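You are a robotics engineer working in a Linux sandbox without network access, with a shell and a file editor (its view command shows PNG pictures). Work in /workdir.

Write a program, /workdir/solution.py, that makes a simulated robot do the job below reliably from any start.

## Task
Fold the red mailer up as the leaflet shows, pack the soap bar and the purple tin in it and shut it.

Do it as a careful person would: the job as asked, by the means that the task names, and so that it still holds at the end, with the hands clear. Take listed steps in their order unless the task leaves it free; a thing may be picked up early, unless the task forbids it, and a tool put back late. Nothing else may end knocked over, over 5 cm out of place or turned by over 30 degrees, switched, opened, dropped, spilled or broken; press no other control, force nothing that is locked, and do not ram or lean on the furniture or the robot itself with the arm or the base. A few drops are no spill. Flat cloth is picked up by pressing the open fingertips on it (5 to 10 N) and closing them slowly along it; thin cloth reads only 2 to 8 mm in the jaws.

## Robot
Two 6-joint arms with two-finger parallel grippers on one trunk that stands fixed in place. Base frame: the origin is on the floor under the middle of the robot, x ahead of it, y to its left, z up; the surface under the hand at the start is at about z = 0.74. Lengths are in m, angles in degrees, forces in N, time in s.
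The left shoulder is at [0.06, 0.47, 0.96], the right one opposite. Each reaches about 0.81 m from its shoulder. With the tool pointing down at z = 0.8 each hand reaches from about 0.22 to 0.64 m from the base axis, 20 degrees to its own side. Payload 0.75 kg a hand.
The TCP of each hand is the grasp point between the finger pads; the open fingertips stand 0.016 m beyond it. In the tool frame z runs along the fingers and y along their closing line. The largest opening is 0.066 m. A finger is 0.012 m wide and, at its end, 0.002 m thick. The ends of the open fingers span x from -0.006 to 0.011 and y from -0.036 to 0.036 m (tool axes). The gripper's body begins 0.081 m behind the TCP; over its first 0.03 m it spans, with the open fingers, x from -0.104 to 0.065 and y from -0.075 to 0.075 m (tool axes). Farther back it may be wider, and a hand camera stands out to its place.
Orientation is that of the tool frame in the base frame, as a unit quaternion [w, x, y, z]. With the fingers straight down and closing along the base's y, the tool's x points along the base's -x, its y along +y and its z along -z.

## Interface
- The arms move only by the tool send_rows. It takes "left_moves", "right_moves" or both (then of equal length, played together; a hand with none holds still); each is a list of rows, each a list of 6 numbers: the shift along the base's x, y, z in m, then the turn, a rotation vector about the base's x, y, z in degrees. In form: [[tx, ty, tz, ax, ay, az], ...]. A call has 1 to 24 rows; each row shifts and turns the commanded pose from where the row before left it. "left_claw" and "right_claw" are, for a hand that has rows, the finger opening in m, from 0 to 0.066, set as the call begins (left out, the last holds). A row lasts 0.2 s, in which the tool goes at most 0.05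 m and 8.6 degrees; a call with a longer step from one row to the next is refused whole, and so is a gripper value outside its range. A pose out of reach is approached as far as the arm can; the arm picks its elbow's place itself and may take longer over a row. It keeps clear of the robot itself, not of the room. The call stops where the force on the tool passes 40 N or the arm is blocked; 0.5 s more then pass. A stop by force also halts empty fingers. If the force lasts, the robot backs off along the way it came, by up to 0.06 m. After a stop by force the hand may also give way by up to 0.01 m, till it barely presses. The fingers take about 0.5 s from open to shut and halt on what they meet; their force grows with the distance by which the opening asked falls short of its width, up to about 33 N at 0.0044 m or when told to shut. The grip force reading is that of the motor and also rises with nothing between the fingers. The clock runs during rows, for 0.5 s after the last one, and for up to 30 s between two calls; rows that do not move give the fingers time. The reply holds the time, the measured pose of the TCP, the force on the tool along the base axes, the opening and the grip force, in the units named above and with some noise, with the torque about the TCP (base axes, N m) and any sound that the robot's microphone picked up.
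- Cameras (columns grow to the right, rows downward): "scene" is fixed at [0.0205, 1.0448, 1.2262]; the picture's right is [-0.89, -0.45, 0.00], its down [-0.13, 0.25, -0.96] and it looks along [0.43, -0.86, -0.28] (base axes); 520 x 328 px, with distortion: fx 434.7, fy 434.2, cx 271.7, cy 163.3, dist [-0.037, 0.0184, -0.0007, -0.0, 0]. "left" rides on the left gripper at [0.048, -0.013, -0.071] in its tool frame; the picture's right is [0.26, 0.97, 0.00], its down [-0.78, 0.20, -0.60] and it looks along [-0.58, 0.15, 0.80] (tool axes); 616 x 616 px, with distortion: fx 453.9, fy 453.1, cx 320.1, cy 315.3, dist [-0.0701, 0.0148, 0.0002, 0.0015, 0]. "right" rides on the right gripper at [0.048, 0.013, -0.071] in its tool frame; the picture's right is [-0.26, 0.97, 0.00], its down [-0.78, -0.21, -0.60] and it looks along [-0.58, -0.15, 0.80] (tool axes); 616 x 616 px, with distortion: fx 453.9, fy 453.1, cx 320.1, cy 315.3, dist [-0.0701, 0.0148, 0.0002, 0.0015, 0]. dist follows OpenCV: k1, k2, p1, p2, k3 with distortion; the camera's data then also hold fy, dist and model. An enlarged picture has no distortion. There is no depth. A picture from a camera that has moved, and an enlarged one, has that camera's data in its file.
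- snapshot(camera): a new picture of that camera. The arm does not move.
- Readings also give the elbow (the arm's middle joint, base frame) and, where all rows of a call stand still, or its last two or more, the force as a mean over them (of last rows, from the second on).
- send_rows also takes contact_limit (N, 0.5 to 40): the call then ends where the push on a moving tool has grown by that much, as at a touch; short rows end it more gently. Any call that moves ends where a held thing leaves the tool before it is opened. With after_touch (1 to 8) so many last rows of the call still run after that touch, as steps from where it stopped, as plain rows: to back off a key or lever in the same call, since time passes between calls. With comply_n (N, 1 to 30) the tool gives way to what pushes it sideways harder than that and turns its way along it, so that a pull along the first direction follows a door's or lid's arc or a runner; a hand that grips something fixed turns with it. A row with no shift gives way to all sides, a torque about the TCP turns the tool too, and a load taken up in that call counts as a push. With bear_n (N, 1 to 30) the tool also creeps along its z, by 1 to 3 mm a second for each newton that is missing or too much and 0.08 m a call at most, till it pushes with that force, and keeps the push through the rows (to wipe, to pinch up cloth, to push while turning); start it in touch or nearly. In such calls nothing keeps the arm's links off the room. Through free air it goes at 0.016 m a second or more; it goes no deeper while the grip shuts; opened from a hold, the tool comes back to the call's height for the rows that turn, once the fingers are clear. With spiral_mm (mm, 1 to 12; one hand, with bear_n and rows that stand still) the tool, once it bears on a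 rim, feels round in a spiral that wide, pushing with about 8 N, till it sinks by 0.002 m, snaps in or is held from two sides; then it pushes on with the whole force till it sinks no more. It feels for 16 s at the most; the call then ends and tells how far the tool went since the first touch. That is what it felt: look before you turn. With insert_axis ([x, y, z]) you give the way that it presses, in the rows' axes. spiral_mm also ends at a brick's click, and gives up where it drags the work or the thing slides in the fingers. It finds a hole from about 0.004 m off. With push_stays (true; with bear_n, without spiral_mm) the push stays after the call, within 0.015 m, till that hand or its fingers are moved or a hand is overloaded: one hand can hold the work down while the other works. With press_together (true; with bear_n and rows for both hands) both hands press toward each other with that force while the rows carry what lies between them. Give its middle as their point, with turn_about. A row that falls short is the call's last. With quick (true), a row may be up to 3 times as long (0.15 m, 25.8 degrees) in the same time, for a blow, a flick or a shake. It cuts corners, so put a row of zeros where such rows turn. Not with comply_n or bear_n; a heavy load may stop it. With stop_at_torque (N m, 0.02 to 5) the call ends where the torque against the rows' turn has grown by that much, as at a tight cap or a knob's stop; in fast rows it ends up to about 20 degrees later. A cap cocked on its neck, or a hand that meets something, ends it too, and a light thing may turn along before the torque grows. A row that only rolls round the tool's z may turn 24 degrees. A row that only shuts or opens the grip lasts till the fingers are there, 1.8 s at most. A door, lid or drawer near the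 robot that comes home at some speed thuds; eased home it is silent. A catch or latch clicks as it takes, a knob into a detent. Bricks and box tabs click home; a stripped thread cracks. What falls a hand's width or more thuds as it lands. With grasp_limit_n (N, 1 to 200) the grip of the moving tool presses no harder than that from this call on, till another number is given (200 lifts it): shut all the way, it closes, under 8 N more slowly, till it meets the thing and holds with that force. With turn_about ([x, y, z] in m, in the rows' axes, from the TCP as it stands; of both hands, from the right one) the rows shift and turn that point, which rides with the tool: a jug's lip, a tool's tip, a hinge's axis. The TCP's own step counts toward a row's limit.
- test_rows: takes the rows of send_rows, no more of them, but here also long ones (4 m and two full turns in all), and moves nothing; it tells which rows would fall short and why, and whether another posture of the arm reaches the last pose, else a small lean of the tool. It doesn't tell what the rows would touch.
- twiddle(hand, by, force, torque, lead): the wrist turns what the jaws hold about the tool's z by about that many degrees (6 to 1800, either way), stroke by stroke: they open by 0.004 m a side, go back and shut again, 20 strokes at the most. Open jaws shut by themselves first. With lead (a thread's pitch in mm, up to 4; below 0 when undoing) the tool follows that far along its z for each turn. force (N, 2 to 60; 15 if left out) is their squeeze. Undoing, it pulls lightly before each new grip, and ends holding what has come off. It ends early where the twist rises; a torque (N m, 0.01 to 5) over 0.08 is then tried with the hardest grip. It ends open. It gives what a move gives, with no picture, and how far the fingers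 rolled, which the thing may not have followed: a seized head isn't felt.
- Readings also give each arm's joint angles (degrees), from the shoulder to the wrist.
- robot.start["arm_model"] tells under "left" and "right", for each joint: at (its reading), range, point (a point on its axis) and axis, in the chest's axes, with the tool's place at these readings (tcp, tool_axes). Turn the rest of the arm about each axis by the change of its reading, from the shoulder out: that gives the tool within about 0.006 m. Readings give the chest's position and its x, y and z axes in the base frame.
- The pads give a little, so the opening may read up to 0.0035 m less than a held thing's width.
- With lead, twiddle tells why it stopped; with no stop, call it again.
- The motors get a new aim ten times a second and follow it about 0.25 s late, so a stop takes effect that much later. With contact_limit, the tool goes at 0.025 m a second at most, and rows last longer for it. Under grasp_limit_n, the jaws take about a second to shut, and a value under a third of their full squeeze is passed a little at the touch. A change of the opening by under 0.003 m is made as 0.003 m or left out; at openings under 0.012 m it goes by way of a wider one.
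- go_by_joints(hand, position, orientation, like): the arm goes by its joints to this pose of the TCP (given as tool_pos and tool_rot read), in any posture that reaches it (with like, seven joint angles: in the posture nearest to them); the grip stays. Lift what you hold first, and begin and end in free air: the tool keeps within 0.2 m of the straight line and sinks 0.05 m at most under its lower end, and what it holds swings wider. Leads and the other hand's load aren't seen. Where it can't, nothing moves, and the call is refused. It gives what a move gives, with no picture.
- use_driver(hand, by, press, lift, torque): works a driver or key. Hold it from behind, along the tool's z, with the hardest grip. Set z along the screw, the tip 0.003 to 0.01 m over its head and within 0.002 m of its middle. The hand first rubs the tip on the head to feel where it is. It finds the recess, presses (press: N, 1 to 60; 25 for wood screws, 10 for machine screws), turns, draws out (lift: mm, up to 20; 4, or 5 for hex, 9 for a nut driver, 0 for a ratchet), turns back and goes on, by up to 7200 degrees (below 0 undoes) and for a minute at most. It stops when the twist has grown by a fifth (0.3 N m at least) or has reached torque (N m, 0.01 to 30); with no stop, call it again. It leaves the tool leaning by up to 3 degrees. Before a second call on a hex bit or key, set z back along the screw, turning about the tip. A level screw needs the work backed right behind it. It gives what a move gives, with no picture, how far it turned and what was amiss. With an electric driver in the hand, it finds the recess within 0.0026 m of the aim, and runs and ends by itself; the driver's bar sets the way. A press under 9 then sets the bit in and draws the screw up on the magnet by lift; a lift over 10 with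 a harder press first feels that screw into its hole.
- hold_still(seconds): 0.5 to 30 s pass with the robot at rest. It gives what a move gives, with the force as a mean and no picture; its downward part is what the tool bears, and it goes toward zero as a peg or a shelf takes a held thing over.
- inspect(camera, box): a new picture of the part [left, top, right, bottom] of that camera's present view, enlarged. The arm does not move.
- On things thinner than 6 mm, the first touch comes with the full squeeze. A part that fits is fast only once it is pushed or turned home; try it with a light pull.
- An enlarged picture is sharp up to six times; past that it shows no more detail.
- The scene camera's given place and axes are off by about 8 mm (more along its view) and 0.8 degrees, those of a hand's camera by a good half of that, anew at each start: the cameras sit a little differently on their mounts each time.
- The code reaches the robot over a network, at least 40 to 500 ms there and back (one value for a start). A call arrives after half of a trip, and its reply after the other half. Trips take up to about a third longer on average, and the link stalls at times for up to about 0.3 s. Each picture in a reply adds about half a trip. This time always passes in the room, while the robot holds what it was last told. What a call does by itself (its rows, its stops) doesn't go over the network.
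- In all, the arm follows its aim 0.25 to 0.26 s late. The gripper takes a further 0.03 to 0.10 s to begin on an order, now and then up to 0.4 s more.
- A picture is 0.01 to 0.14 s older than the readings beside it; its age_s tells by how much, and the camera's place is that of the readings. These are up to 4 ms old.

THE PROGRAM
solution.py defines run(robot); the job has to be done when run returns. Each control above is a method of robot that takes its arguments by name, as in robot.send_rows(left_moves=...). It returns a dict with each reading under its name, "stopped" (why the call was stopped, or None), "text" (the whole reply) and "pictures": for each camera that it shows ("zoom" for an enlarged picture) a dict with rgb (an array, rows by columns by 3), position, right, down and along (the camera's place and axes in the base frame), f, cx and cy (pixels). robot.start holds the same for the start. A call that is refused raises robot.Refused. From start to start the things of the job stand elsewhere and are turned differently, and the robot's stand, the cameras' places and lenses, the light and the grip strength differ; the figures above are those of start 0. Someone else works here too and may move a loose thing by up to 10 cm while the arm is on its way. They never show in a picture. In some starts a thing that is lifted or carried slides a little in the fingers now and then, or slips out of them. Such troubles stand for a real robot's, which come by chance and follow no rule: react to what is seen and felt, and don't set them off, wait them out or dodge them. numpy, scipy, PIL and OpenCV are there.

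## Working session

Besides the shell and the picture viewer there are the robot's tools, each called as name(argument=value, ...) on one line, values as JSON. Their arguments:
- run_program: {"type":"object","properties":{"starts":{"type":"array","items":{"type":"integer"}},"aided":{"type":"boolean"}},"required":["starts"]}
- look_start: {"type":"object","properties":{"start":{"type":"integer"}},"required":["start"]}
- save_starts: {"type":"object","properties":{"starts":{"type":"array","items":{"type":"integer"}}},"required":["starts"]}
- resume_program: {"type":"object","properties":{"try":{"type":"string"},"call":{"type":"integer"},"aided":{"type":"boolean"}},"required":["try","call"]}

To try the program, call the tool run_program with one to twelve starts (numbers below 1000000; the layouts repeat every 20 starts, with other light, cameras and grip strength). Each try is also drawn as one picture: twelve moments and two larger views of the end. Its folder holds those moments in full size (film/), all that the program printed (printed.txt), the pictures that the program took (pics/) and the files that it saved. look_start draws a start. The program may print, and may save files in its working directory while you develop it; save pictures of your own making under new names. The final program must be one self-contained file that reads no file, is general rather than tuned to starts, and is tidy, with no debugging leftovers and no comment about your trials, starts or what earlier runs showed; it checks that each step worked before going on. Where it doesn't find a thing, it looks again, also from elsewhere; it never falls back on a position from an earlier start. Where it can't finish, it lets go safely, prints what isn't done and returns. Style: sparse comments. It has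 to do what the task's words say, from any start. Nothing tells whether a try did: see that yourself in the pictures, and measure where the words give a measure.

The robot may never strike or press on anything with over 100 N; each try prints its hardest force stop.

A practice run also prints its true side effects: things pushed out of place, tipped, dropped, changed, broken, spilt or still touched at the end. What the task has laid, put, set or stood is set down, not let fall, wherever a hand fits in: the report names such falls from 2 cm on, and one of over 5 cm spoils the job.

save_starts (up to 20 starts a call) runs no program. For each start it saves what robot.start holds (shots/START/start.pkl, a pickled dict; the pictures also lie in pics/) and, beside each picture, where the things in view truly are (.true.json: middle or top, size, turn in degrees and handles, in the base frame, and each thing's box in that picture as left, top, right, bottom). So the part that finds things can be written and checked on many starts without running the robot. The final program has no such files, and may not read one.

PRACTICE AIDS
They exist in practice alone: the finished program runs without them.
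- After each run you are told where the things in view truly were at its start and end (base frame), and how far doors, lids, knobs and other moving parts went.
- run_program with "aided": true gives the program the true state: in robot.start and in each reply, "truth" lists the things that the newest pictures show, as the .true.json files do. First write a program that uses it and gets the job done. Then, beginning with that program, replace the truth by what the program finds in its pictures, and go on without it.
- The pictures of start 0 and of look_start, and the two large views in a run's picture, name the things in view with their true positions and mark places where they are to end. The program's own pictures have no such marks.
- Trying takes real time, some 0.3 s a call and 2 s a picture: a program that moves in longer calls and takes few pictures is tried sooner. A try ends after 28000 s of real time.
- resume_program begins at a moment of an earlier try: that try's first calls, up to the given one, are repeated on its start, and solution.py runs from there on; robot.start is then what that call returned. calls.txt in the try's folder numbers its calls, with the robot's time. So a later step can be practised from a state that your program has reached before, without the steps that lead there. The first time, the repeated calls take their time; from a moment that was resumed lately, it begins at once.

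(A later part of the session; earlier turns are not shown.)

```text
truly, parts that move: red mailer right front ear turns from 90 (shut) to 0 (open) degrees: -0 at the start, -18.3 to 158.7 on the way, 93.5 at the end; red mailer right wall top turns from 90 (shut) to 0 (open) degrees: 0 at the start, -0.1 to 0.5 on the way, -0 at the end; red mailer right outer wall turns from 90 (shut) to 0 (open) degrees: -0 at the start, -2 to 3.2 on the way, 0.3 at the end; red mailer right inner wall turns from 90 (shut) to 0 (open) degrees: 0 at the start, 0 to 1.1 on the way, 0.1 at the end; red mailer right back ear turns from 90 (shut) to 0 (open) degrees: 0 at the start, -27.8 to 152.8 on the way, 89.7 at the end; red mailer front wall turns from 90 (shut) to 0 (open) degrees: 0 at the start, 0 to 142.8 on the way, 88.3 at the end; red mailer back wall turns from 90 (shut) to 0 (open) degrees: -0 at the start, -0 to 148.2 on the way, 88.7 at the end; red mailer left back ear turns from 90 (shut) to 0 (open) degrees: 0 at the start, -27.8 to 152.5 on the way, 89.5 at the end
Stopped: could not lock the left wall. Not done: lock the left wall, raise the right flap, stand the right wall, lock the right wall, pack the soap bar, pack the purple tin, crease the tuck flap, crease the right wing, fold the right wing, crease the left wing, fold the left wing, fold the tuck flap, shut the lid.

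start 116: the program ran to its end; ended at 1357 s after 738 calls; force stops 0; side effects: none; picture: runs/061_start116/film.png
truly, at the start (base frame, m): red mailer middle [0.342, -0.013, 0.741], turned -75.0 degrees; soap bar middle [0.466, 0.207, 0.749], turned -66.0 degrees; red mailer inside top [0.346, -0.012, 0.743], turned -75.0 degrees; purple tin middle [0.609, -0.213, 0.749], turned 24.0 degrees; red mailer left outer wall middle [0.312, 0.099, 0.741], turned to -0.0 degrees (shut 90.0, open 0.0); red mailer left wall top middle [0.304, 0.129, 0.741], turned to 0.0 degrees (shut 90.0, open 0.0); red mailer left back ear middle [0.392, 0.112, 0.741], turned to 0.0 degrees (shut 90.0, open 0.0); red mailer left inner wall middle [0.296, 0.158, 0.741], turned to 0.0 degrees (shut 90.0, open 0.0); red mailer right front ear middle [0.293, -0.139, 0.741], turned to -0.0 degrees (shut 90.0, open 0.0); red mailer right outer wall middle [0.372, -0.125, 0.741], turned to -0.0 degrees (shut 90.0, open 0.0); red mailer left front ear middle [0.237, 0.071, 0.741], turned to -0.0 degrees (shut 90.0, open 0.0); red mailer right wall top middle [0.38, -0.155, 0.741], turned to 0.0 degrees (shut 90.0, open 0.0); red mailer right inner wall middle [0.388, -0.185, 0.741], turned to 0.0 degrees (shut 90.0, open 0.0); red mailer back wall middle [0.421, 0.008, 0.741], turned to -0.0 degrees (shut 90.0, open 0.0); red mailer left lid wing middle [0.474, 0.122, 0.741], turned to 0.0 degrees (shut 90.0, open 0.0); red mailer front wall middle [0.264, -0.034, 0.741], turned to 0.0 degrees (shut 90.0, open 0.0)
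truly, at the end (base frame, m): red mailer middle [0.376, -0.011, 0.741], turned -102.0 degrees; red mailer right wall top middle [0.358, -0.094, 0.797], turned to 81.2 degrees (shut 90.0, open 0.0); red mailer right outer wall middle [0.358, -0.097, 0.769], turned to 89.6 degrees (shut 90.0, open 0.0); red mailer left wall top middle [0.394, 0.073, 0.797], turned to 81.2 degrees (shut 90.0, open 0.0); red mailer right inner wall middle [0.359, -0.09, 0.771], turned to 98.0 degrees (shut 90.0, open 0.0); red mailer right lid wing middle [0.361, -0.086, 0.774], turned to 91.5 degrees (shut 90.0, open 0.0); red mailer left outer wall middle [0.394, 0.076, 0.769], turned to 89.6 degrees (shut 90.0, open 0.0); red mailer left inner wall middle [0.393, 0.069, 0.771], turned to 98.0 degrees (shut 90.0, open 0.0); red mailer left lid wing middle [0.392, 0.064, 0.774], turned to 91.7 degrees (shut 90.0, open 0.0); orange salt slab middle [0.33, -0.434, 0.753], turned -94.0 degrees; pink salt slab middle [0.42, -0.436, 0.753], turned -94.0 degrees; red mailer lid middle [0.377, -0.011, 0.794], turned to 91.4 degrees (shut 90.0, open 0.0); red mailer back wall middle [0.428, -0.022, 0.769], turned to 91.1 degrees (shut 90.0, open 0.0); red mailer tuck flap middle [0.326, 0.0, 0.768], turned to 88.1 degrees (shut 90.0, open 0.0); red mailer front wall middle [0.323, 0.0, 0.769], turned to 89.4 degrees (shut 90.0, open 0.0); red salt slab middle [0.515, -0.436, 0.753], turned -86.0 degrees
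truly, parts that move: red mailer left outer wall turns from 90 (shut) to 0 (open) degrees: -0 at the start, -0.1 to 90.8 on the way, 89.6 at the end; red mailer left wall top turns from 90 (shut) to 0 (open) degrees: 0 at the start, -0.1 to 97.8 on the way, 81.2 at the end; red mailer left back ear turns from 90 (shut) to 0 (open) degrees: 0 at the start, -32.3 to 153.1 on the way, 89.5 at the end; red mailer left inner wall turns from 90 (shut) to 0 (open) degrees: 0 at the start, 0 to 110 on the way, 98 at the end; red mailer right front ear turns from 90 (shut) to 0 (open) degrees: -0 at the start, -21.3 to 159.1 on the way, 89.5 at the end; red mailer right outer wall turns from 90 (shut) to 0 (open) degrees: -0 at the start, -0 to 90.6 on the way, 89.6 at the end; red mailer left front ear turns from 90 (shut) to 0 (open) degrees: -0 at the start, -21.3 to 162.1 on the way, 89.5 at the end; red mailer right wall top turns from 90 (shut) to 0 (open) degrees: 0 at the start, -0.2 to 98.2 on the way, 81.2 at the end

start 119: the program ran to its end; ended at 1276 s after 721 calls; force stops 0; side effects: none; picture: runs/061_start119/film.png
truly, at the start (base frame, m): red mailer middle [0.356, -0.033, 0.741], turned -105.0 degrees; soap bar middle [0.531, 0.153, 0.749], turned 45.0 degrees; red mailer inside top [0.36, -0.034, 0.743], turned -105.0 degrees; purple tin middle [0.443, -0.336, 0.749], turned 56.0 degrees; red mailer right back ear middle [0.404, -0.159, 0.741], turned to 0.0 degrees (shut 90.0, open 0.0); red mailer right wall top middle [0.317, -0.175, 0.741], turned to 0.0 degrees (shut 90.0, open 0.0); red mailer right outer wall middle [0.325, -0.145, 0.741], turned to -0.0 degrees (shut 90.0, open 0.0); red mailer right inner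 wall middle [0.309, -0.204, 0.741], turned to 0.0 degrees (shut 90.0, open 0.0); red mailer right lid wing middle [0.486, -0.17, 0.741], turned to 0.0 degrees (shut 90.0, open 0.0); red mailer back wall middle [0.434, -0.055, 0.741], turned to -0.0 degrees (shut 90.0, open 0.0); red mailer right front ear middle [0.25, -0.116, 0.741], turned to -0.0 degrees (shut 90.0, open 0.0); red mailer lid middle [0.511, -0.076, 0.741], turned to -0.0 degrees (shut 90.0, open 0.0); red mailer front wall middle [0.277, -0.012, 0.741], turned to 0.0 degrees (shut 90.0, open 0.0); red mailer tuck flap middle [0.585, -0.096, 0.741], turned to -0.0 degrees (shut 90.0, open 0.0); red mailer left back ear middle [0.462, 0.05, 0.741], turned to 0.0 degrees (shut 90.0, open 0.0); red mailer left lid wing middle [0.538, 0.017, 0.741], turned to 0.0 degrees (shut 90.0, open 0.0)
truly, at the end (base frame, m): red mailer middle [0.359, -0.011, 0.741], turned -101.0 degrees; red mailer right wall top middle [0.343, -0.094, 0.797], turned to 81.3 degrees (shut 90.0, open 0.0); red mailer left wall top middle [0.376, 0.073, 0.797], turned to 81.0 degrees (shut 90.0, open 0.0); red mailer right outer wall middle [0.342, -0.098, 0.769], turned to 89.6 degrees (shut 90.0, open 0.0); red mailer right inner wall middle [0.343, -0.091, 0.771], turned to 97.8 degrees (shut 90.0, open 0.0); red mailer right lid wing middle [0.345, -0.085, 0.774], turned to 94.2 degrees (shut 90.0, open 0.0); red mailer left outer wall middle [0.377, 0.076, 0.769], turned to 89.6 degrees (shut 90.0, open 0.0); red mailer left inner wall middle [0.376, 0.069, 0.771], turned to 98.2 degrees (shut 90.0, open 0.0); red mailer left lid wing middle [0.375, 0.064, 0.774], turned to 92.8 degrees (shut 90.0, open 0.0); red mailer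 lid middle [0.36, -0.011, 0.794], turned to 91.4 degrees (shut 90.0, open 0.0); red mailer back wall middle [0.412, -0.021, 0.769], turned to 91.1 degrees (shut 90.0, open 0.0); orange salt slab middle [0.33, -0.484, 0.753], turned -94.0 degrees; red mailer front wall middle [0.306, 0.0, 0.769], turned to 89.4 degrees (shut 90.0, open 0.0); red mailer tuck flap middle [0.309, -0.001, 0.768], turned to 88.1 degrees (shut 90.0, open 0.0); pink salt slab middle [0.42, -0.486, 0.753], turned -94.0 degrees; red salt slab middle [0.515, -0.486, 0.753], turned -86.0 degrees
truly, parts that move: red mailer right back ear turns from 90 (shut) to 0 (open) degrees: 0 at the start, -35 to 156.3 on the way, 89.5 at the end; red mailer right wall top turns from 90 (shut) to 0 (open) degrees: 0 at the start, -0.1 to 98.3 on the way, 81.3 at the end; red mailer right outer wall turns from 90 (shut) to 0 (open) degrees: -0 at the start, -0 to 90.6 on the way, 89.6 at the end; red mailer right inner wall turns from 90 (shut) to 0 (open) degrees: 0 at the start, 0 to 108.8 on the way, 97.8 at the end; red mailer right lid wing turns from 90 (shut) to 0 (open) degrees: 0 at the start, -23 to 158.1 on the way, 94.2 at the end; red mailer back wall turns from 90 (shut) to 0 (open) degrees: -0 at the start, -0 to 149.8 on the way, 91.1 at the end; red mailer right front ear turns from 90 (shut) to 0 (open) degrees: -0 at the start, -28.1 to 159.3 on the way, 89.5 at the end; red mailer lid turns from 90 (shut) to 0 (open) degrees: -0 at the start, -4.8 to 91.5 on the way, 91.4 at the end

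start 117: the program ran to its end; ended at 165 s after 114 calls; force stops 0; side effects: none; picture: runs/061_start117/film.png
truly, at the start (base frame, m): red mailer middle [0.328, -0.151, 0.741], turned -86.0 degrees; soap bar middle [0.391, 0.175, 0.749], turned 20.0 degrees; red mailer inside top [0.332, -0.151, 0.743], turned -86.0 degrees; purple tin middle [0.538, -0.287, 0.749], turned -130.0 degrees; red mailer right back ear middle [0.416, -0.254, 0.741], turned to 0.0 degrees (shut 90.0, open 0.0); red mailer right lid wing middle [0.497, -0.236, 0.741], turned to 0.0 degrees (shut 90.0, open 0.0); red mailer right inner wall middle [0.341, -0.328, 0.741], turned to 0.0 degrees (shut 90.0, open 0.0); red mailer right wall top middle [0.339, -0.297, 0.741], turned to 0.0 degrees (shut 90.0, open 0.0); red mailer right outer wall middle [0.336, -0.267, 0.741], turned to -0.0 degrees (shut 90.0, open 0.0); red salt slab middle [0.465, -0.536, 0.753], turned -86.0 degrees; red mailer back wall middle [0.41, -0.145, 0.741], turned to -0.0 degrees (shut 90.0, open 0.0); red mailer lid middle [0.489, -0.14, 0.741], turned to -0.0 degrees (shut 90.0, open 0.0); pink salt slab middle [0.37, -0.536, 0.753], turned -94.0 degrees; red mailer right front ear middle [0.256, -0.265, 0.741], turned to -0.0 degrees (shut 90.0, open 0.0); white salt slab middle [0.555, -0.538, 0.753], turned -86.0 degrees; red mailer left wall top middle [0.318, -0.004, 0.741], turned to 0.0 degrees (shut 90.0, open 0.0)
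truly, at the end (base frame, m): red mailer middle [0.328, -0.151, 0.741], turned -86.0 degrees; soap bar middle [0.391, 0.175, 0.749], turned 20.0 degrees; red mailer inside top [0.332, -0.151, 0.743], turned -86.0 degrees; purple tin middle [0.538, -0.287, 0.749], turned -130.0 degrees; red mailer right outer wall middle [0.336, -0.267, 0.741], turned to -0.0 degrees (shut 90.0, open 0.0); red mailer right wall top middle [0.339, -0.297, 0.741], turned to 0.0 degrees (shut 90.0, open 0.0); red mailer right back ear middle [0.416, -0.254, 0.741], turned to 0.0 degrees (shut 90.0, open 0.0); red mailer right inner wall middle [0.341, -0.328, 0.741], turned to 0.0 degrees (shut 90.0, open 0.0); red mailer right front ear middle [0.256, -0.265, 0.741], turned to -0.0 degrees (shut 90.0, open 0.0); red mailer back wall middle [0.41, -0.145, 0.741], turned to -0.0 degrees (shut 90.0, open 0.0); red mailer front wall middle [0.247, -0.157, 0.741], turned to 0.0 degrees (shut 90.0, open 0.0); red mailer right lid wing middle [0.497, -0.236, 0.741], turned to 0.0 degrees (shut 90.0, open 0.0); red mailer lid middle [0.489, -0.14, 0.741], turned to -0.0 degrees (shut 90.0, open 0.0); red mailer left outer wall middle [0.32, -0.035, 0.741], turned to -0.0 degrees (shut 90.0, open 0.0); red mailer left back ear middle [0.401, -0.037, 0.741], turned to 0.0 degrees (shut 90.0, open 0.0); red mailer left front ear middle [0.241, -0.048, 0.741], turned to -0.0 degrees (shut 90.0, open 0.0)
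truly, parts that move: red mailer right back ear turns from 90 (shut) to 0 (open) degrees: 0 at the start, 0 to 0 on the way, 0 at the end; red mailer right lid wing turns from 90 (shut) to 0 (open) degrees: 0 at the start, 0 to 0 on the way, 0 at the end; red mailer right inner wall turns from 90 (shut) to 0 (open) degrees: 0 at the start, 0 to 0 on the way, 0 at the end; red mailer right wall top turns from 90 (shut) to 0 (open) degrees: 0 at the start, 0 to 0 on the way, 0 at the end; red mailer right outer wall turns from 90 (shut) to 0 (open) degrees: -0 at the start, -0 to -0 on the way, -0 at the end; red mailer back wall turns from 90 (shut) to 0 (open) degrees: -0 at the start, -0 to -0 on the way, -0 at the end; red mailer lid turns from 90 (shut) to 0 (open) degrees: -0 at the start, -0 to -0 on the way, -0 at the end; red mailer right front ear turns from 90 (shut) to 0 (open) degrees: -0 at the start, -0 to -0 on the way, -0 at the end
Stopped: the mailer, the soap bar and the tin were not all found. Not done: raise the front wall, fold the front wall, raise the right wing, raise the back wall, fold the back wall, fold the right back ear, fold the right front ear, fold the left back ear, fold the left front ear, stand the front wall, stand the back wall, raise the left flap, stand the left wall, lock the left wall, raise the right flap, stand the right wall, lock the right wall, pack the soap bar, pack the purple tin, crease the tuck flap, crease the right wing, fold the right wing, crease the left wing, fold the left wing, fold the tuck flap, shut the lid.

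start 109: the program ran to its end; ended at 1436 s after 788 calls; force stops 1, the hardest at 40 N; side effects: none; picture: runs/061_start109/film.png
truly, at the start (base frame, m): red mailer middle [0.305, -0.104, 0.741], turned -104.0 degrees; soap bar middle [0.49, 0.1, 0.749], turned 6.0 degrees; red mailer inside top [0.309, -0.105, 0.743], turned -104.0 degrees; purple tin middle [0.442, -0.364, 0.749], turned -94.0 degrees; red mailer left front ear middle [0.253, 0.02, 0.741], turned to -0.0 degrees (shut 90.0, open 0.0); red mailer left outer wall middle [0.333, 0.008, 0.741], turned to -0.0 degrees (shut 90.0, open 0.0); red mailer left wall top middle [0.34, 0.038, 0.741], turned to 0.0 degrees (shut 90.0, open 0.0); red mailer left inner wall middle [0.347, 0.068, 0.741], turned to 0.0 degrees (shut 90.0, open 0.0); red mailer front wall middle [0.226, -0.085, 0.741], turned to 0.0 degrees (shut 90.0, open 0.0); red mailer right back ear middle [0.357, -0.229, 0.741], turned to 0.0 degrees (shut 90.0, open 0.0); red mailer left back ear middle [0.409, -0.018, 0.741], turned to 0.0 degrees (shut 90.0, open 0.0); red mailer right lid wing middle [0.439, -0.237, 0.741], turned to 0.0 degrees (shut 90.0, open 0.0); red mailer right inner wall middle [0.263, -0.276, 0.741], turned to 0.0 degrees (shut 90.0, open 0.0); red mailer right wall top middle [0.27, -0.247, 0.741], turned to 0.0 degrees (shut 90.0, open 0.0); red mailer back wall middle [0.384, -0.124, 0.741], turned to -0.0 degrees (shut 90.0, open 0.0); red mailer right outer wall middle [0.277, -0.217, 0.741], turned to -0.0 degrees (shut 90.0, open 0.0)
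truly, at the end (base frame, m): red mailer middle [0.354, -0.014, 0.741], turned -102.0 degrees; red mailer right wall top middle [0.336, -0.098, 0.797], turned to 80.5 degrees (shut 90.0, open 0.0); red mailer right outer wall middle [0.336, -0.101, 0.769], turned to 89.6 degrees (shut 90.0, open 0.0); red mailer left wall top middle [0.371, 0.069, 0.797], turned to 81.1 degrees (shut 90.0, open 0.0); red mailer right inner wall middle [0.337, -0.094, 0.771], turned to 98.7 degrees (shut 90.0, open 0.0); red mailer right lid wing middle [0.339, -0.088, 0.774], turned to 94.2 degrees (shut 90.0, open 0.0); red mailer left outer wall middle [0.372, 0.072, 0.769], turned to 89.6 degrees (shut 90.0, open 0.0); red mailer left inner wall middle [0.37, 0.066, 0.771], turned to 98.1 degrees (shut 90.0, open 0.0); red mailer left lid wing middle [0.37, 0.061, 0.774], turned to 91.2 degrees (shut 90.0, open 0.0); red mailer lid middle [0.354, -0.014, 0.794], turned to 91.4 degrees (shut 90.0, open 0.0); red mailer back wall middle [0.406, -0.025, 0.769], turned to 91.2 degrees (shut 90.0, open 0.0); red mailer tuck flap middle [0.303, -0.004, 0.768], turned to 88.2 degrees (shut 90.0, open 0.0); red mailer front wall middle [0.3, -0.003, 0.769], turned to 89.3 degrees (shut 90.0, open 0.0); pink salt slab middle [0.37, -0.536, 0.753], turned -94.0 degrees; orange salt slab middle [0.28, -0.534, 0.753], turned -94.0 degrees; red salt slab middle [0.465, -0.536, 0.753], turned -86.0 degrees
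truly, parts that move: red mailer left front ear turns from 90 (shut) to 0 (open) degrees: -0 at the start, -16.3 to 160.3 on the way, 89.5 at the end; red mailer left outer wall turns from 90 (shut) to 0 (open) degrees: -0 at the start, -0.1 to 90.8 on the way, 89.6 at the end; red mailer left wall top turns from 90 (shut) to 0 (open) degrees: 0 at the start, -0.1 to 97.7 on the way, 81.1 at the end; red mailer left inner wall turns from 90 (shut) to 0 (open) degrees: 0 at the start, 0 to 103 on the way, 98.1 at the end; red mailer front wall turns from 90 (shut) to 0 (open) degrees: 0 at the start, 0 to 142.1 on the way, 89.3 at the end; red mailer right back ear turns from 90 (shut) to 0 (open) degrees: 0 at the start, -33.9 to 154 on the way, 89.5 at the end; red mailer left back ear turns from 90 (shut) to 0 (open) degrees: 0 at the start, -33.9 to 153.3 on the way, 89.5 at the end; red mailer right lid wing turns from 90 (shut) to 0 (open) degrees: 0 at the start, -24.2 to 158.1 on the way, 94.2 at the end

start 102: the program ran to its end; ended at 1267 s after 773 calls; force stops 0; side effects: none; picture: runs/061_start102/film.png
truly, at the start (base frame, m): red mailer middle [0.362, -0.053, 0.741], turned -157.0 degrees; soap bar middle [0.376, 0.127, 0.749], turned -100.0 degrees; red mailer inside top [0.364, -0.056, 0.743], turned -157.0 degrees; purple tin middle [0.482, -0.405, 0.749], turned -154.0 degrees; red mailer front wall middle [0.331, 0.022, 0.741], turned to 0.0 degrees (shut 90.0, open 0.0); red mailer left front ear middle [0.431, 0.063, 0.741], turned to -0.0 degrees (shut 90.0, open 0.0); red mailer left outer wall middle [0.469, -0.007, 0.741], turned to -0.0 degrees (shut 90.0, open 0.0); red mailer left wall top middle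 [0.497, 0.005, 0.741], turned to 0.0 degrees (shut 90.0, open 0.0); red mailer left inner wall middle [0.525, 0.016, 0.741], turned to 0.0 degrees (shut 90.0, open 0.0); red mailer right outer wall middle [0.255, -0.098, 0.741], turned to -0.0 degrees (shut 90.0, open 0.0); red mailer back wall middle [0.394, -0.128, 0.741], turned to -0.0 degrees (shut 90.0, open 0.0); red mailer left back ear middle [0.493, -0.084, 0.741], turned to 0.0 degrees (shut 90.0, open 0.0); red mailer tuck flap middle [0.455, -0.271, 0.741], turned to -0.0 degrees (shut 90.0, open 0.0); red mailer right back ear middle [0.293, -0.169, 0.741], turned to 0.0 degrees (shut 90.0, open 0.0); red mailer right lid wing middle [0.336, -0.24, 0.741], turned to 0.0 degrees (shut 90.0, open 0.0); red mailer lid middle [0.425, -0.201, 0.741], turned to -0.0 degrees (shut 90.0, open 0.0)
truly, at the end (base frame, m): red mailer middle [0.361, -0.014, 0.741], turned -104.0 degrees; red mailer right wall top middle [0.341, -0.097, 0.797], turned to 81.0 degrees (shut 90.0, open 0.0); red mailer right outer wall middle [0.34, -0.101, 0.769], turned to 89.6 degrees (shut 90.0, open 0.0); red mailer left wall top middle [0.381, 0.068, 0.797], turned to 80.7 degrees (shut 90.0, open 0.0); red mailer right inner wall middle [0.342, -0.094, 0.771], turned to 98.2 degrees (shut 90.0, open 0.0); red mailer right lid wing middle [0.344, -0.088, 0.774], turned to 93.3 degrees (shut 90.0, open 0.0); red mailer left outer wall middle [0.382, 0.072, 0.769], turned to 89.6 degrees (shut 90.0, open 0.0); red mailer left inner wall middle [0.38, 0.065, 0.771], turned to 98.4 degrees (shut 90.0, open 0.0); red mailer left lid wing middle [0.38, 0.06, 0.774], turned to 89.6 degrees (shut 90.0, open 0.0); red mailer lid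 middle [0.361, -0.015, 0.794], turned to 91.2 degrees (shut 90.0, open 0.0); red mailer back wall middle [0.413, -0.027, 0.769], turned to 91.3 degrees (shut 90.0, open 0.0); red mailer front wall middle [0.308, -0.002, 0.769], turned to 89.1 degrees (shut 90.0, open 0.0); red mailer tuck flap middle [0.311, -0.002, 0.768], turned to 88.3 degrees (shut 90.0, open 0.0); pink salt slab middle [0.37, -0.536, 0.753], turned -94.0 degrees; orange salt slab middle [0.28, -0.534, 0.753], turned -94.0 degrees; red salt slab middle [0.465, -0.536, 0.753], turned -86.0 degrees
truly, parts that move: red mailer front wall turns from 90 (shut) to 0 (open) degrees: 0 at the start, 0 to 144.1 on the way, 89.1 at the end; red mailer left front ear turns from 90 (shut) to 0 (open) degrees: -0 at the start, -22.2 to 161.8 on the way, 89.5 at the end; red mailer left outer wall turns from 90 (shut) to 0 (open) degrees: -0 at the start, -0.1 to 90.7 on the way, 89.6 at the end; red mailer left wall top turns from 90 (shut) to 0 (open) degrees: 0 at the start, -0.1 to 98.3 on the way, 80.7 at the end; red mailer left inner wall turns from 90 (shut) to 0 (open) degrees: 0 at the start, 0 to 109.4 on the way, 98.4 at the end; red mailer right outer wall turns from 90 (shut) to 0 (open) degrees: -0 at the start, -0.1 to 90.6 on the way, 89.6 at the end; red mailer back wall turns from 90 (shut) to 0 (open) degrees: -0 at the start, -0 to 149.4 on the way, 91.3 at the end; red mailer left back ear turns from 90 (shut) to 0 (open) degrees: 0 at the start, -32.9 to 150.7 on the way, 89.5 at the end

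start 112: the program ran to its end; ended at 1584 s after 871 calls; force stops 0; side effects: none; picture: runs/061_start112/film.png
truly, at the start (base frame, m): red mailer middle [0.383, -0.085, 0.741], turned -114.0 degrees; soap bar middle [0.57, 0.17, 0.749], turned -177.0 degrees; red mailer inside top [0.387, -0.087, 0.743], turned -114.0 degrees; purple tin middle [0.563, -0.296, 0.749], turned -103.0 degrees; red mailer right inner wall middle [0.311, -0.247, 0.741], turned to 0.0 degrees (shut 90.0, open 0.0); red mailer right wall top middle [0.323, -0.219, 0.741], turned to 0.0 degrees (shut 90.0, open 0.0); red mailer right back ear middle [0.412, -0.217, 0.741], turned to 0.0 degrees (shut 90.0, open 0.0); red mailer right outer wall middle [0.336, -0.191, 0.741], turned to -0.0 degrees (shut 90.0, open 0.0); red mailer right lid wing middle [0.492, -0.24, 0.741], turned to 0.0 degrees (shut 90.0, open 0.0); red mailer right front ear middle [0.266, -0.152, 0.741], turned to -0.0 degrees (shut 90.0, open 0.0); red mailer back wall middle [0.458, -0.118, 0.741], turned to -0.0 degrees (shut 90.0, open 0.0); red mailer left front ear middle [0.354, 0.047, 0.741], turned to -0.0 degrees (shut 90.0, open 0.0); red mailer lid middle [0.53, -0.151, 0.741], turned to -0.0 degrees (shut 90.0, open 0.0); red mailer front wall middle [0.309, -0.052, 0.741], turned to 0.0 degrees (shut 90.0, open 0.0); orange salt slab middle [0.33, -0.484, 0.753], turned -94.0 degrees; pink salt slab middle [0.42, -0.486, 0.753], turned -94.0 degrees
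truly, at the end (base frame, m): red mailer middle [0.36, 0.02, 0.741], turned -105.0 degrees; red mailer left wall top middle [0.382, 0.103, 0.797], turned to 81.1 degrees (shut 90.0, open 0.0); red mailer left outer wall middle [0.383, 0.106, 0.769], turned to 89.6 degrees (shut 90.0, open 0.0); red mailer left inner wall middle [0.381, 0.099, 0.771], turned to 98.0 degrees (shut 90.0, open 0.0); red mailer left lid wing middle [0.38, 0.094, 0.774], turned to 93.3 degrees (shut 90.0, open 0.0); red mailer right wall top middle [0.338, -0.062, 0.797], turned to 81.7 degrees (shut 90.0, open 0.0); red mailer right outer wall middle [0.337, -0.065, 0.769], turned to 89.5 degrees (shut 90.0, open 0.0); red mailer right inner wall middle [0.339, -0.058, 0.77], turned to 97.5 degrees (shut 90.0, open 0.0); red mailer right lid wing middle [0.34, -0.053, 0.774], turned to 91.8 degrees (shut 90.0, open 0.0); red mailer lid middle [0.36, 0.02, 0.794], turned to 91.5 degrees (shut 90.0, open 0.0); red mailer front wall middle [0.307, 0.035, 0.769], turned to 89.4 degrees (shut 90.0, open 0.0); red mailer tuck flap middle [0.31, 0.034, 0.768], turned to 88.1 degrees (shut 90.0, open 0.0); orange salt slab middle [0.33, -0.484, 0.753], turned -94.0 degrees; pink salt slab middle [0.42, -0.486, 0.753], turned -94.0 degrees; red mailer back wall middle [0.411, 0.007, 0.769], turned to 91.1 degrees (shut 90.0, open 0.0); red salt slab middle [0.515, -0.486, 0.753], turned -86.0 degrees
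truly, parts that move: red mailer right inner wall turns from 90 (shut) to 0 (open) degrees: 0 at the start, 0 to 99.6 on the way, 97.5 at the end; red mailer right wall top turns from 90 (shut) to 0 (open) degrees: 0 at the start, -0.3 to 98.9 on the way, 81.7 at the end; red mailer right back ear turns from 90 (shut) to 0 (open) degrees: 0 at the start, -45.9 to 154.5 on the way, 89.5 at the end; red mailer right outer wall turns from 90 (shut) to 0 (open) degrees: -0 at the start, -2 to 90.8 on the way, 89.5 at the end; red mailer right lid wing turns from 90 (shut) to 0 (open) degrees: 0 at the start, -22.6 to 154 on the way, 91.8 at the end; red mailer right front ear turns from 90 (shut) to 0 (open) degrees: -0 at the start, -31.3 to 162.8 on the way, 89.5 at the end; red mailer back wall turns from 90 (shut) to 0 (open) degrees: -0 at the start, -0 to 152.8 on the way, 91.1 at the end; red mailer left front ear turns from 90 (shut) to 0 (open) degrees: -0 at the start, -31.3 to 168.2 on the way, 89.5 at the end
```

```bash
cd /workdir
ls runs/061_start117 runs/061_start117/pics | head -30; head -5 runs/061_start114/calls.txt | cut -c1-300; grep -n -i -E "click|stop" runs/061_start114/calls.txt | cut -c1-200 | head -20
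```

```text
runs/061_start117:
calls.txt
film
film.png
pics
printed.txt
solution.py

runs/061_start117/pics:
000_left.json
000_left.png
000_right.json
000_right.png
000_scene.json
000_scene.png
003_left.json
003_left.png
004_right.json
004_right.png
007_left.json
007_left.png
008_right.json
008_right.png
011_left.json
011_left.png
012_right.json
012_right.png
014_left.json
014_left.png
015_right.json
1 2.3 s send_rows
2 3.9 s send_rows
3 4.2 s snapshot
4 4.6 s snapshot
5 8.2 s send_rows
```

View /workdir/runs/061_start101/film.png

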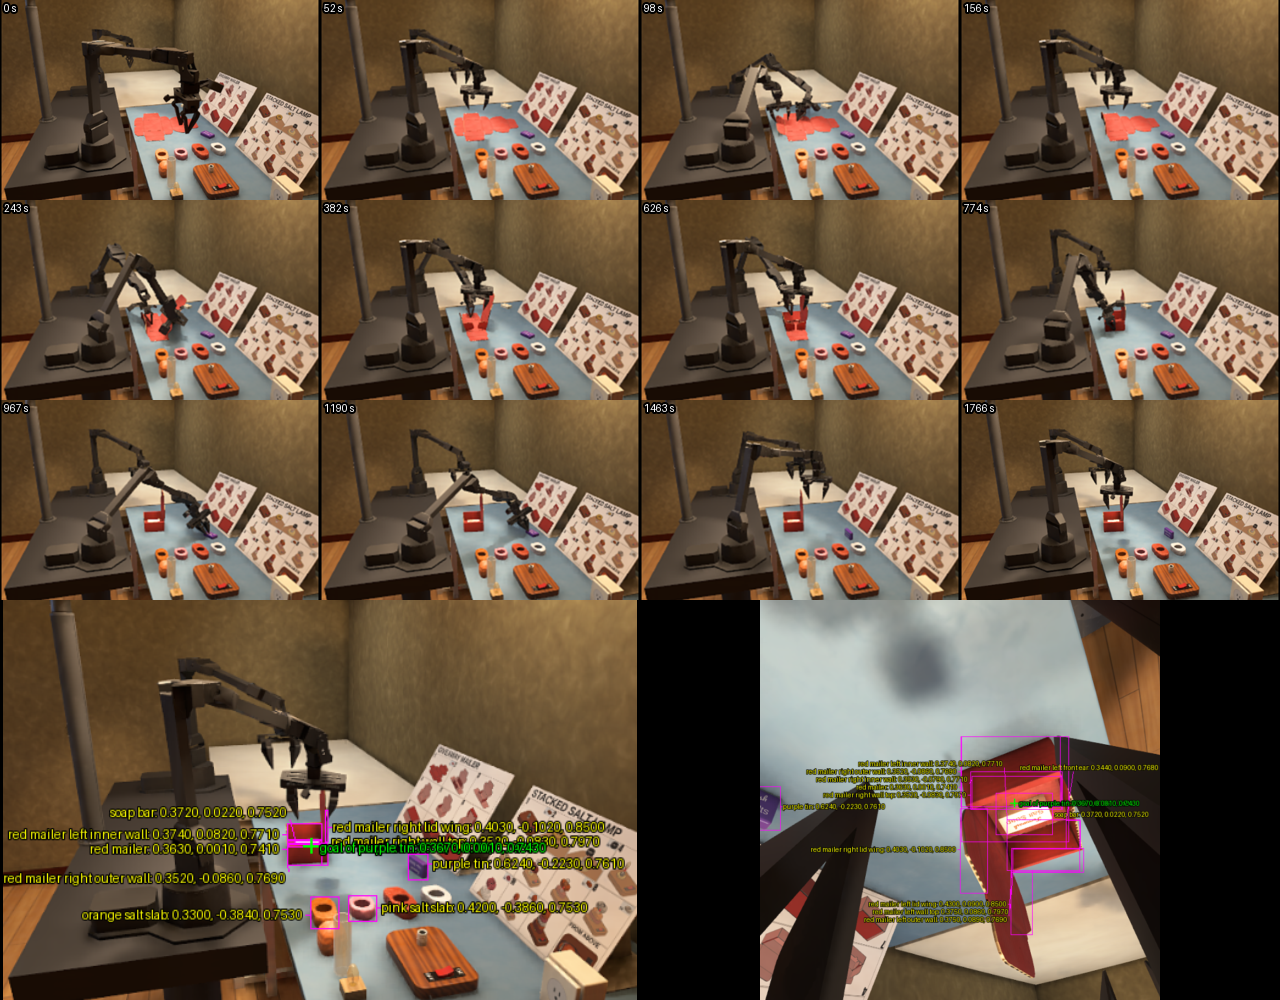

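```bash
cd /workdir && ls && ls runs | tail -5 && wc -l dev/*.py
```

```text
__pycache__
bak
dev
pics
runs
shots
solution.py
start0
061_start112
061_start114
061_start116
061_start117
061_start119
   122 dev/base.py
    43 dev/box.py
    36 dev/cam.py
   102 dev/dbg.py
    76 dev/dry.py
     4 dev/ed.py
    32 dev/exp1.py
    23 dev/exp2.py
    28 dev/exp3.py
    29 dev/exp4.py
    23 dev/exp5.py
    15 dev/exp6.py
    43 dev/exp7.py
   186 dev/eyes.py
   119 dev/fast.py
     9 dev/final.py
    10 dev/g1.py
    28 dev/geo1.py
   123 dev/geom.py
   245 dev/hand.py
    28 dev/hmap.py
    28 dev/jfit.py
  1062 dev/job.py
   521 dev/job_aided.py
   365 dev/job_breaktop.py
    32 dev/jrec.py
    14 dev/main.py
    18 dev/mont.py
    19 dev/o1.py
    16 dev/o10.py
    13 dev/o11.py
    15 dev/o12.py
    27 dev/o13.py
    21 dev/o14.py
    19 dev/o15.py
    16 dev/o16.py
    12 dev/o17.py
    12 dev/o2.py
    16 dev/o3.py
    21 dev/o4.py
    16 dev/o5.py
    17 dev/o6.py
    15 dev/o7.py
    17 dev/o8.py
    22 dev/o9.py
    10 dev/pack.py
    22 dev/pk.py
    17 dev/reach.py
    36 dev/rec.py
    26 dev/reg.py
    16 dev/roll.py
   288 dev/shape.py
    13 dev/t1.py
    72 dev/t2.py
    35 dev/t3.py
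    10 dev/t4.py
    35 dev/t5.py
    14 dev/t6.py
    13 dev/t7.py
   112 dev/table.py
    19 dev/tape.py
    20 dev/unused.py
    30 dev/v0.py
     8 dev/v1.py
    24 dev/v2.py
    28 dev/v3.py
    19 dev/v4.py
    10 dev/v5.py
    18 dev/v6.py
    22 dev/v7.py
    15 dev/v8.py
    20 dev/v9.py
    21 dev/x1.py
    37 dev/x2.py
    19 dev/x3.py
    13 dev/x4.py
    20 dev/x5.py
     6 dev/x6.py
    16 dev/x7.py
    18 dev/xhead.py
  4760 total
```

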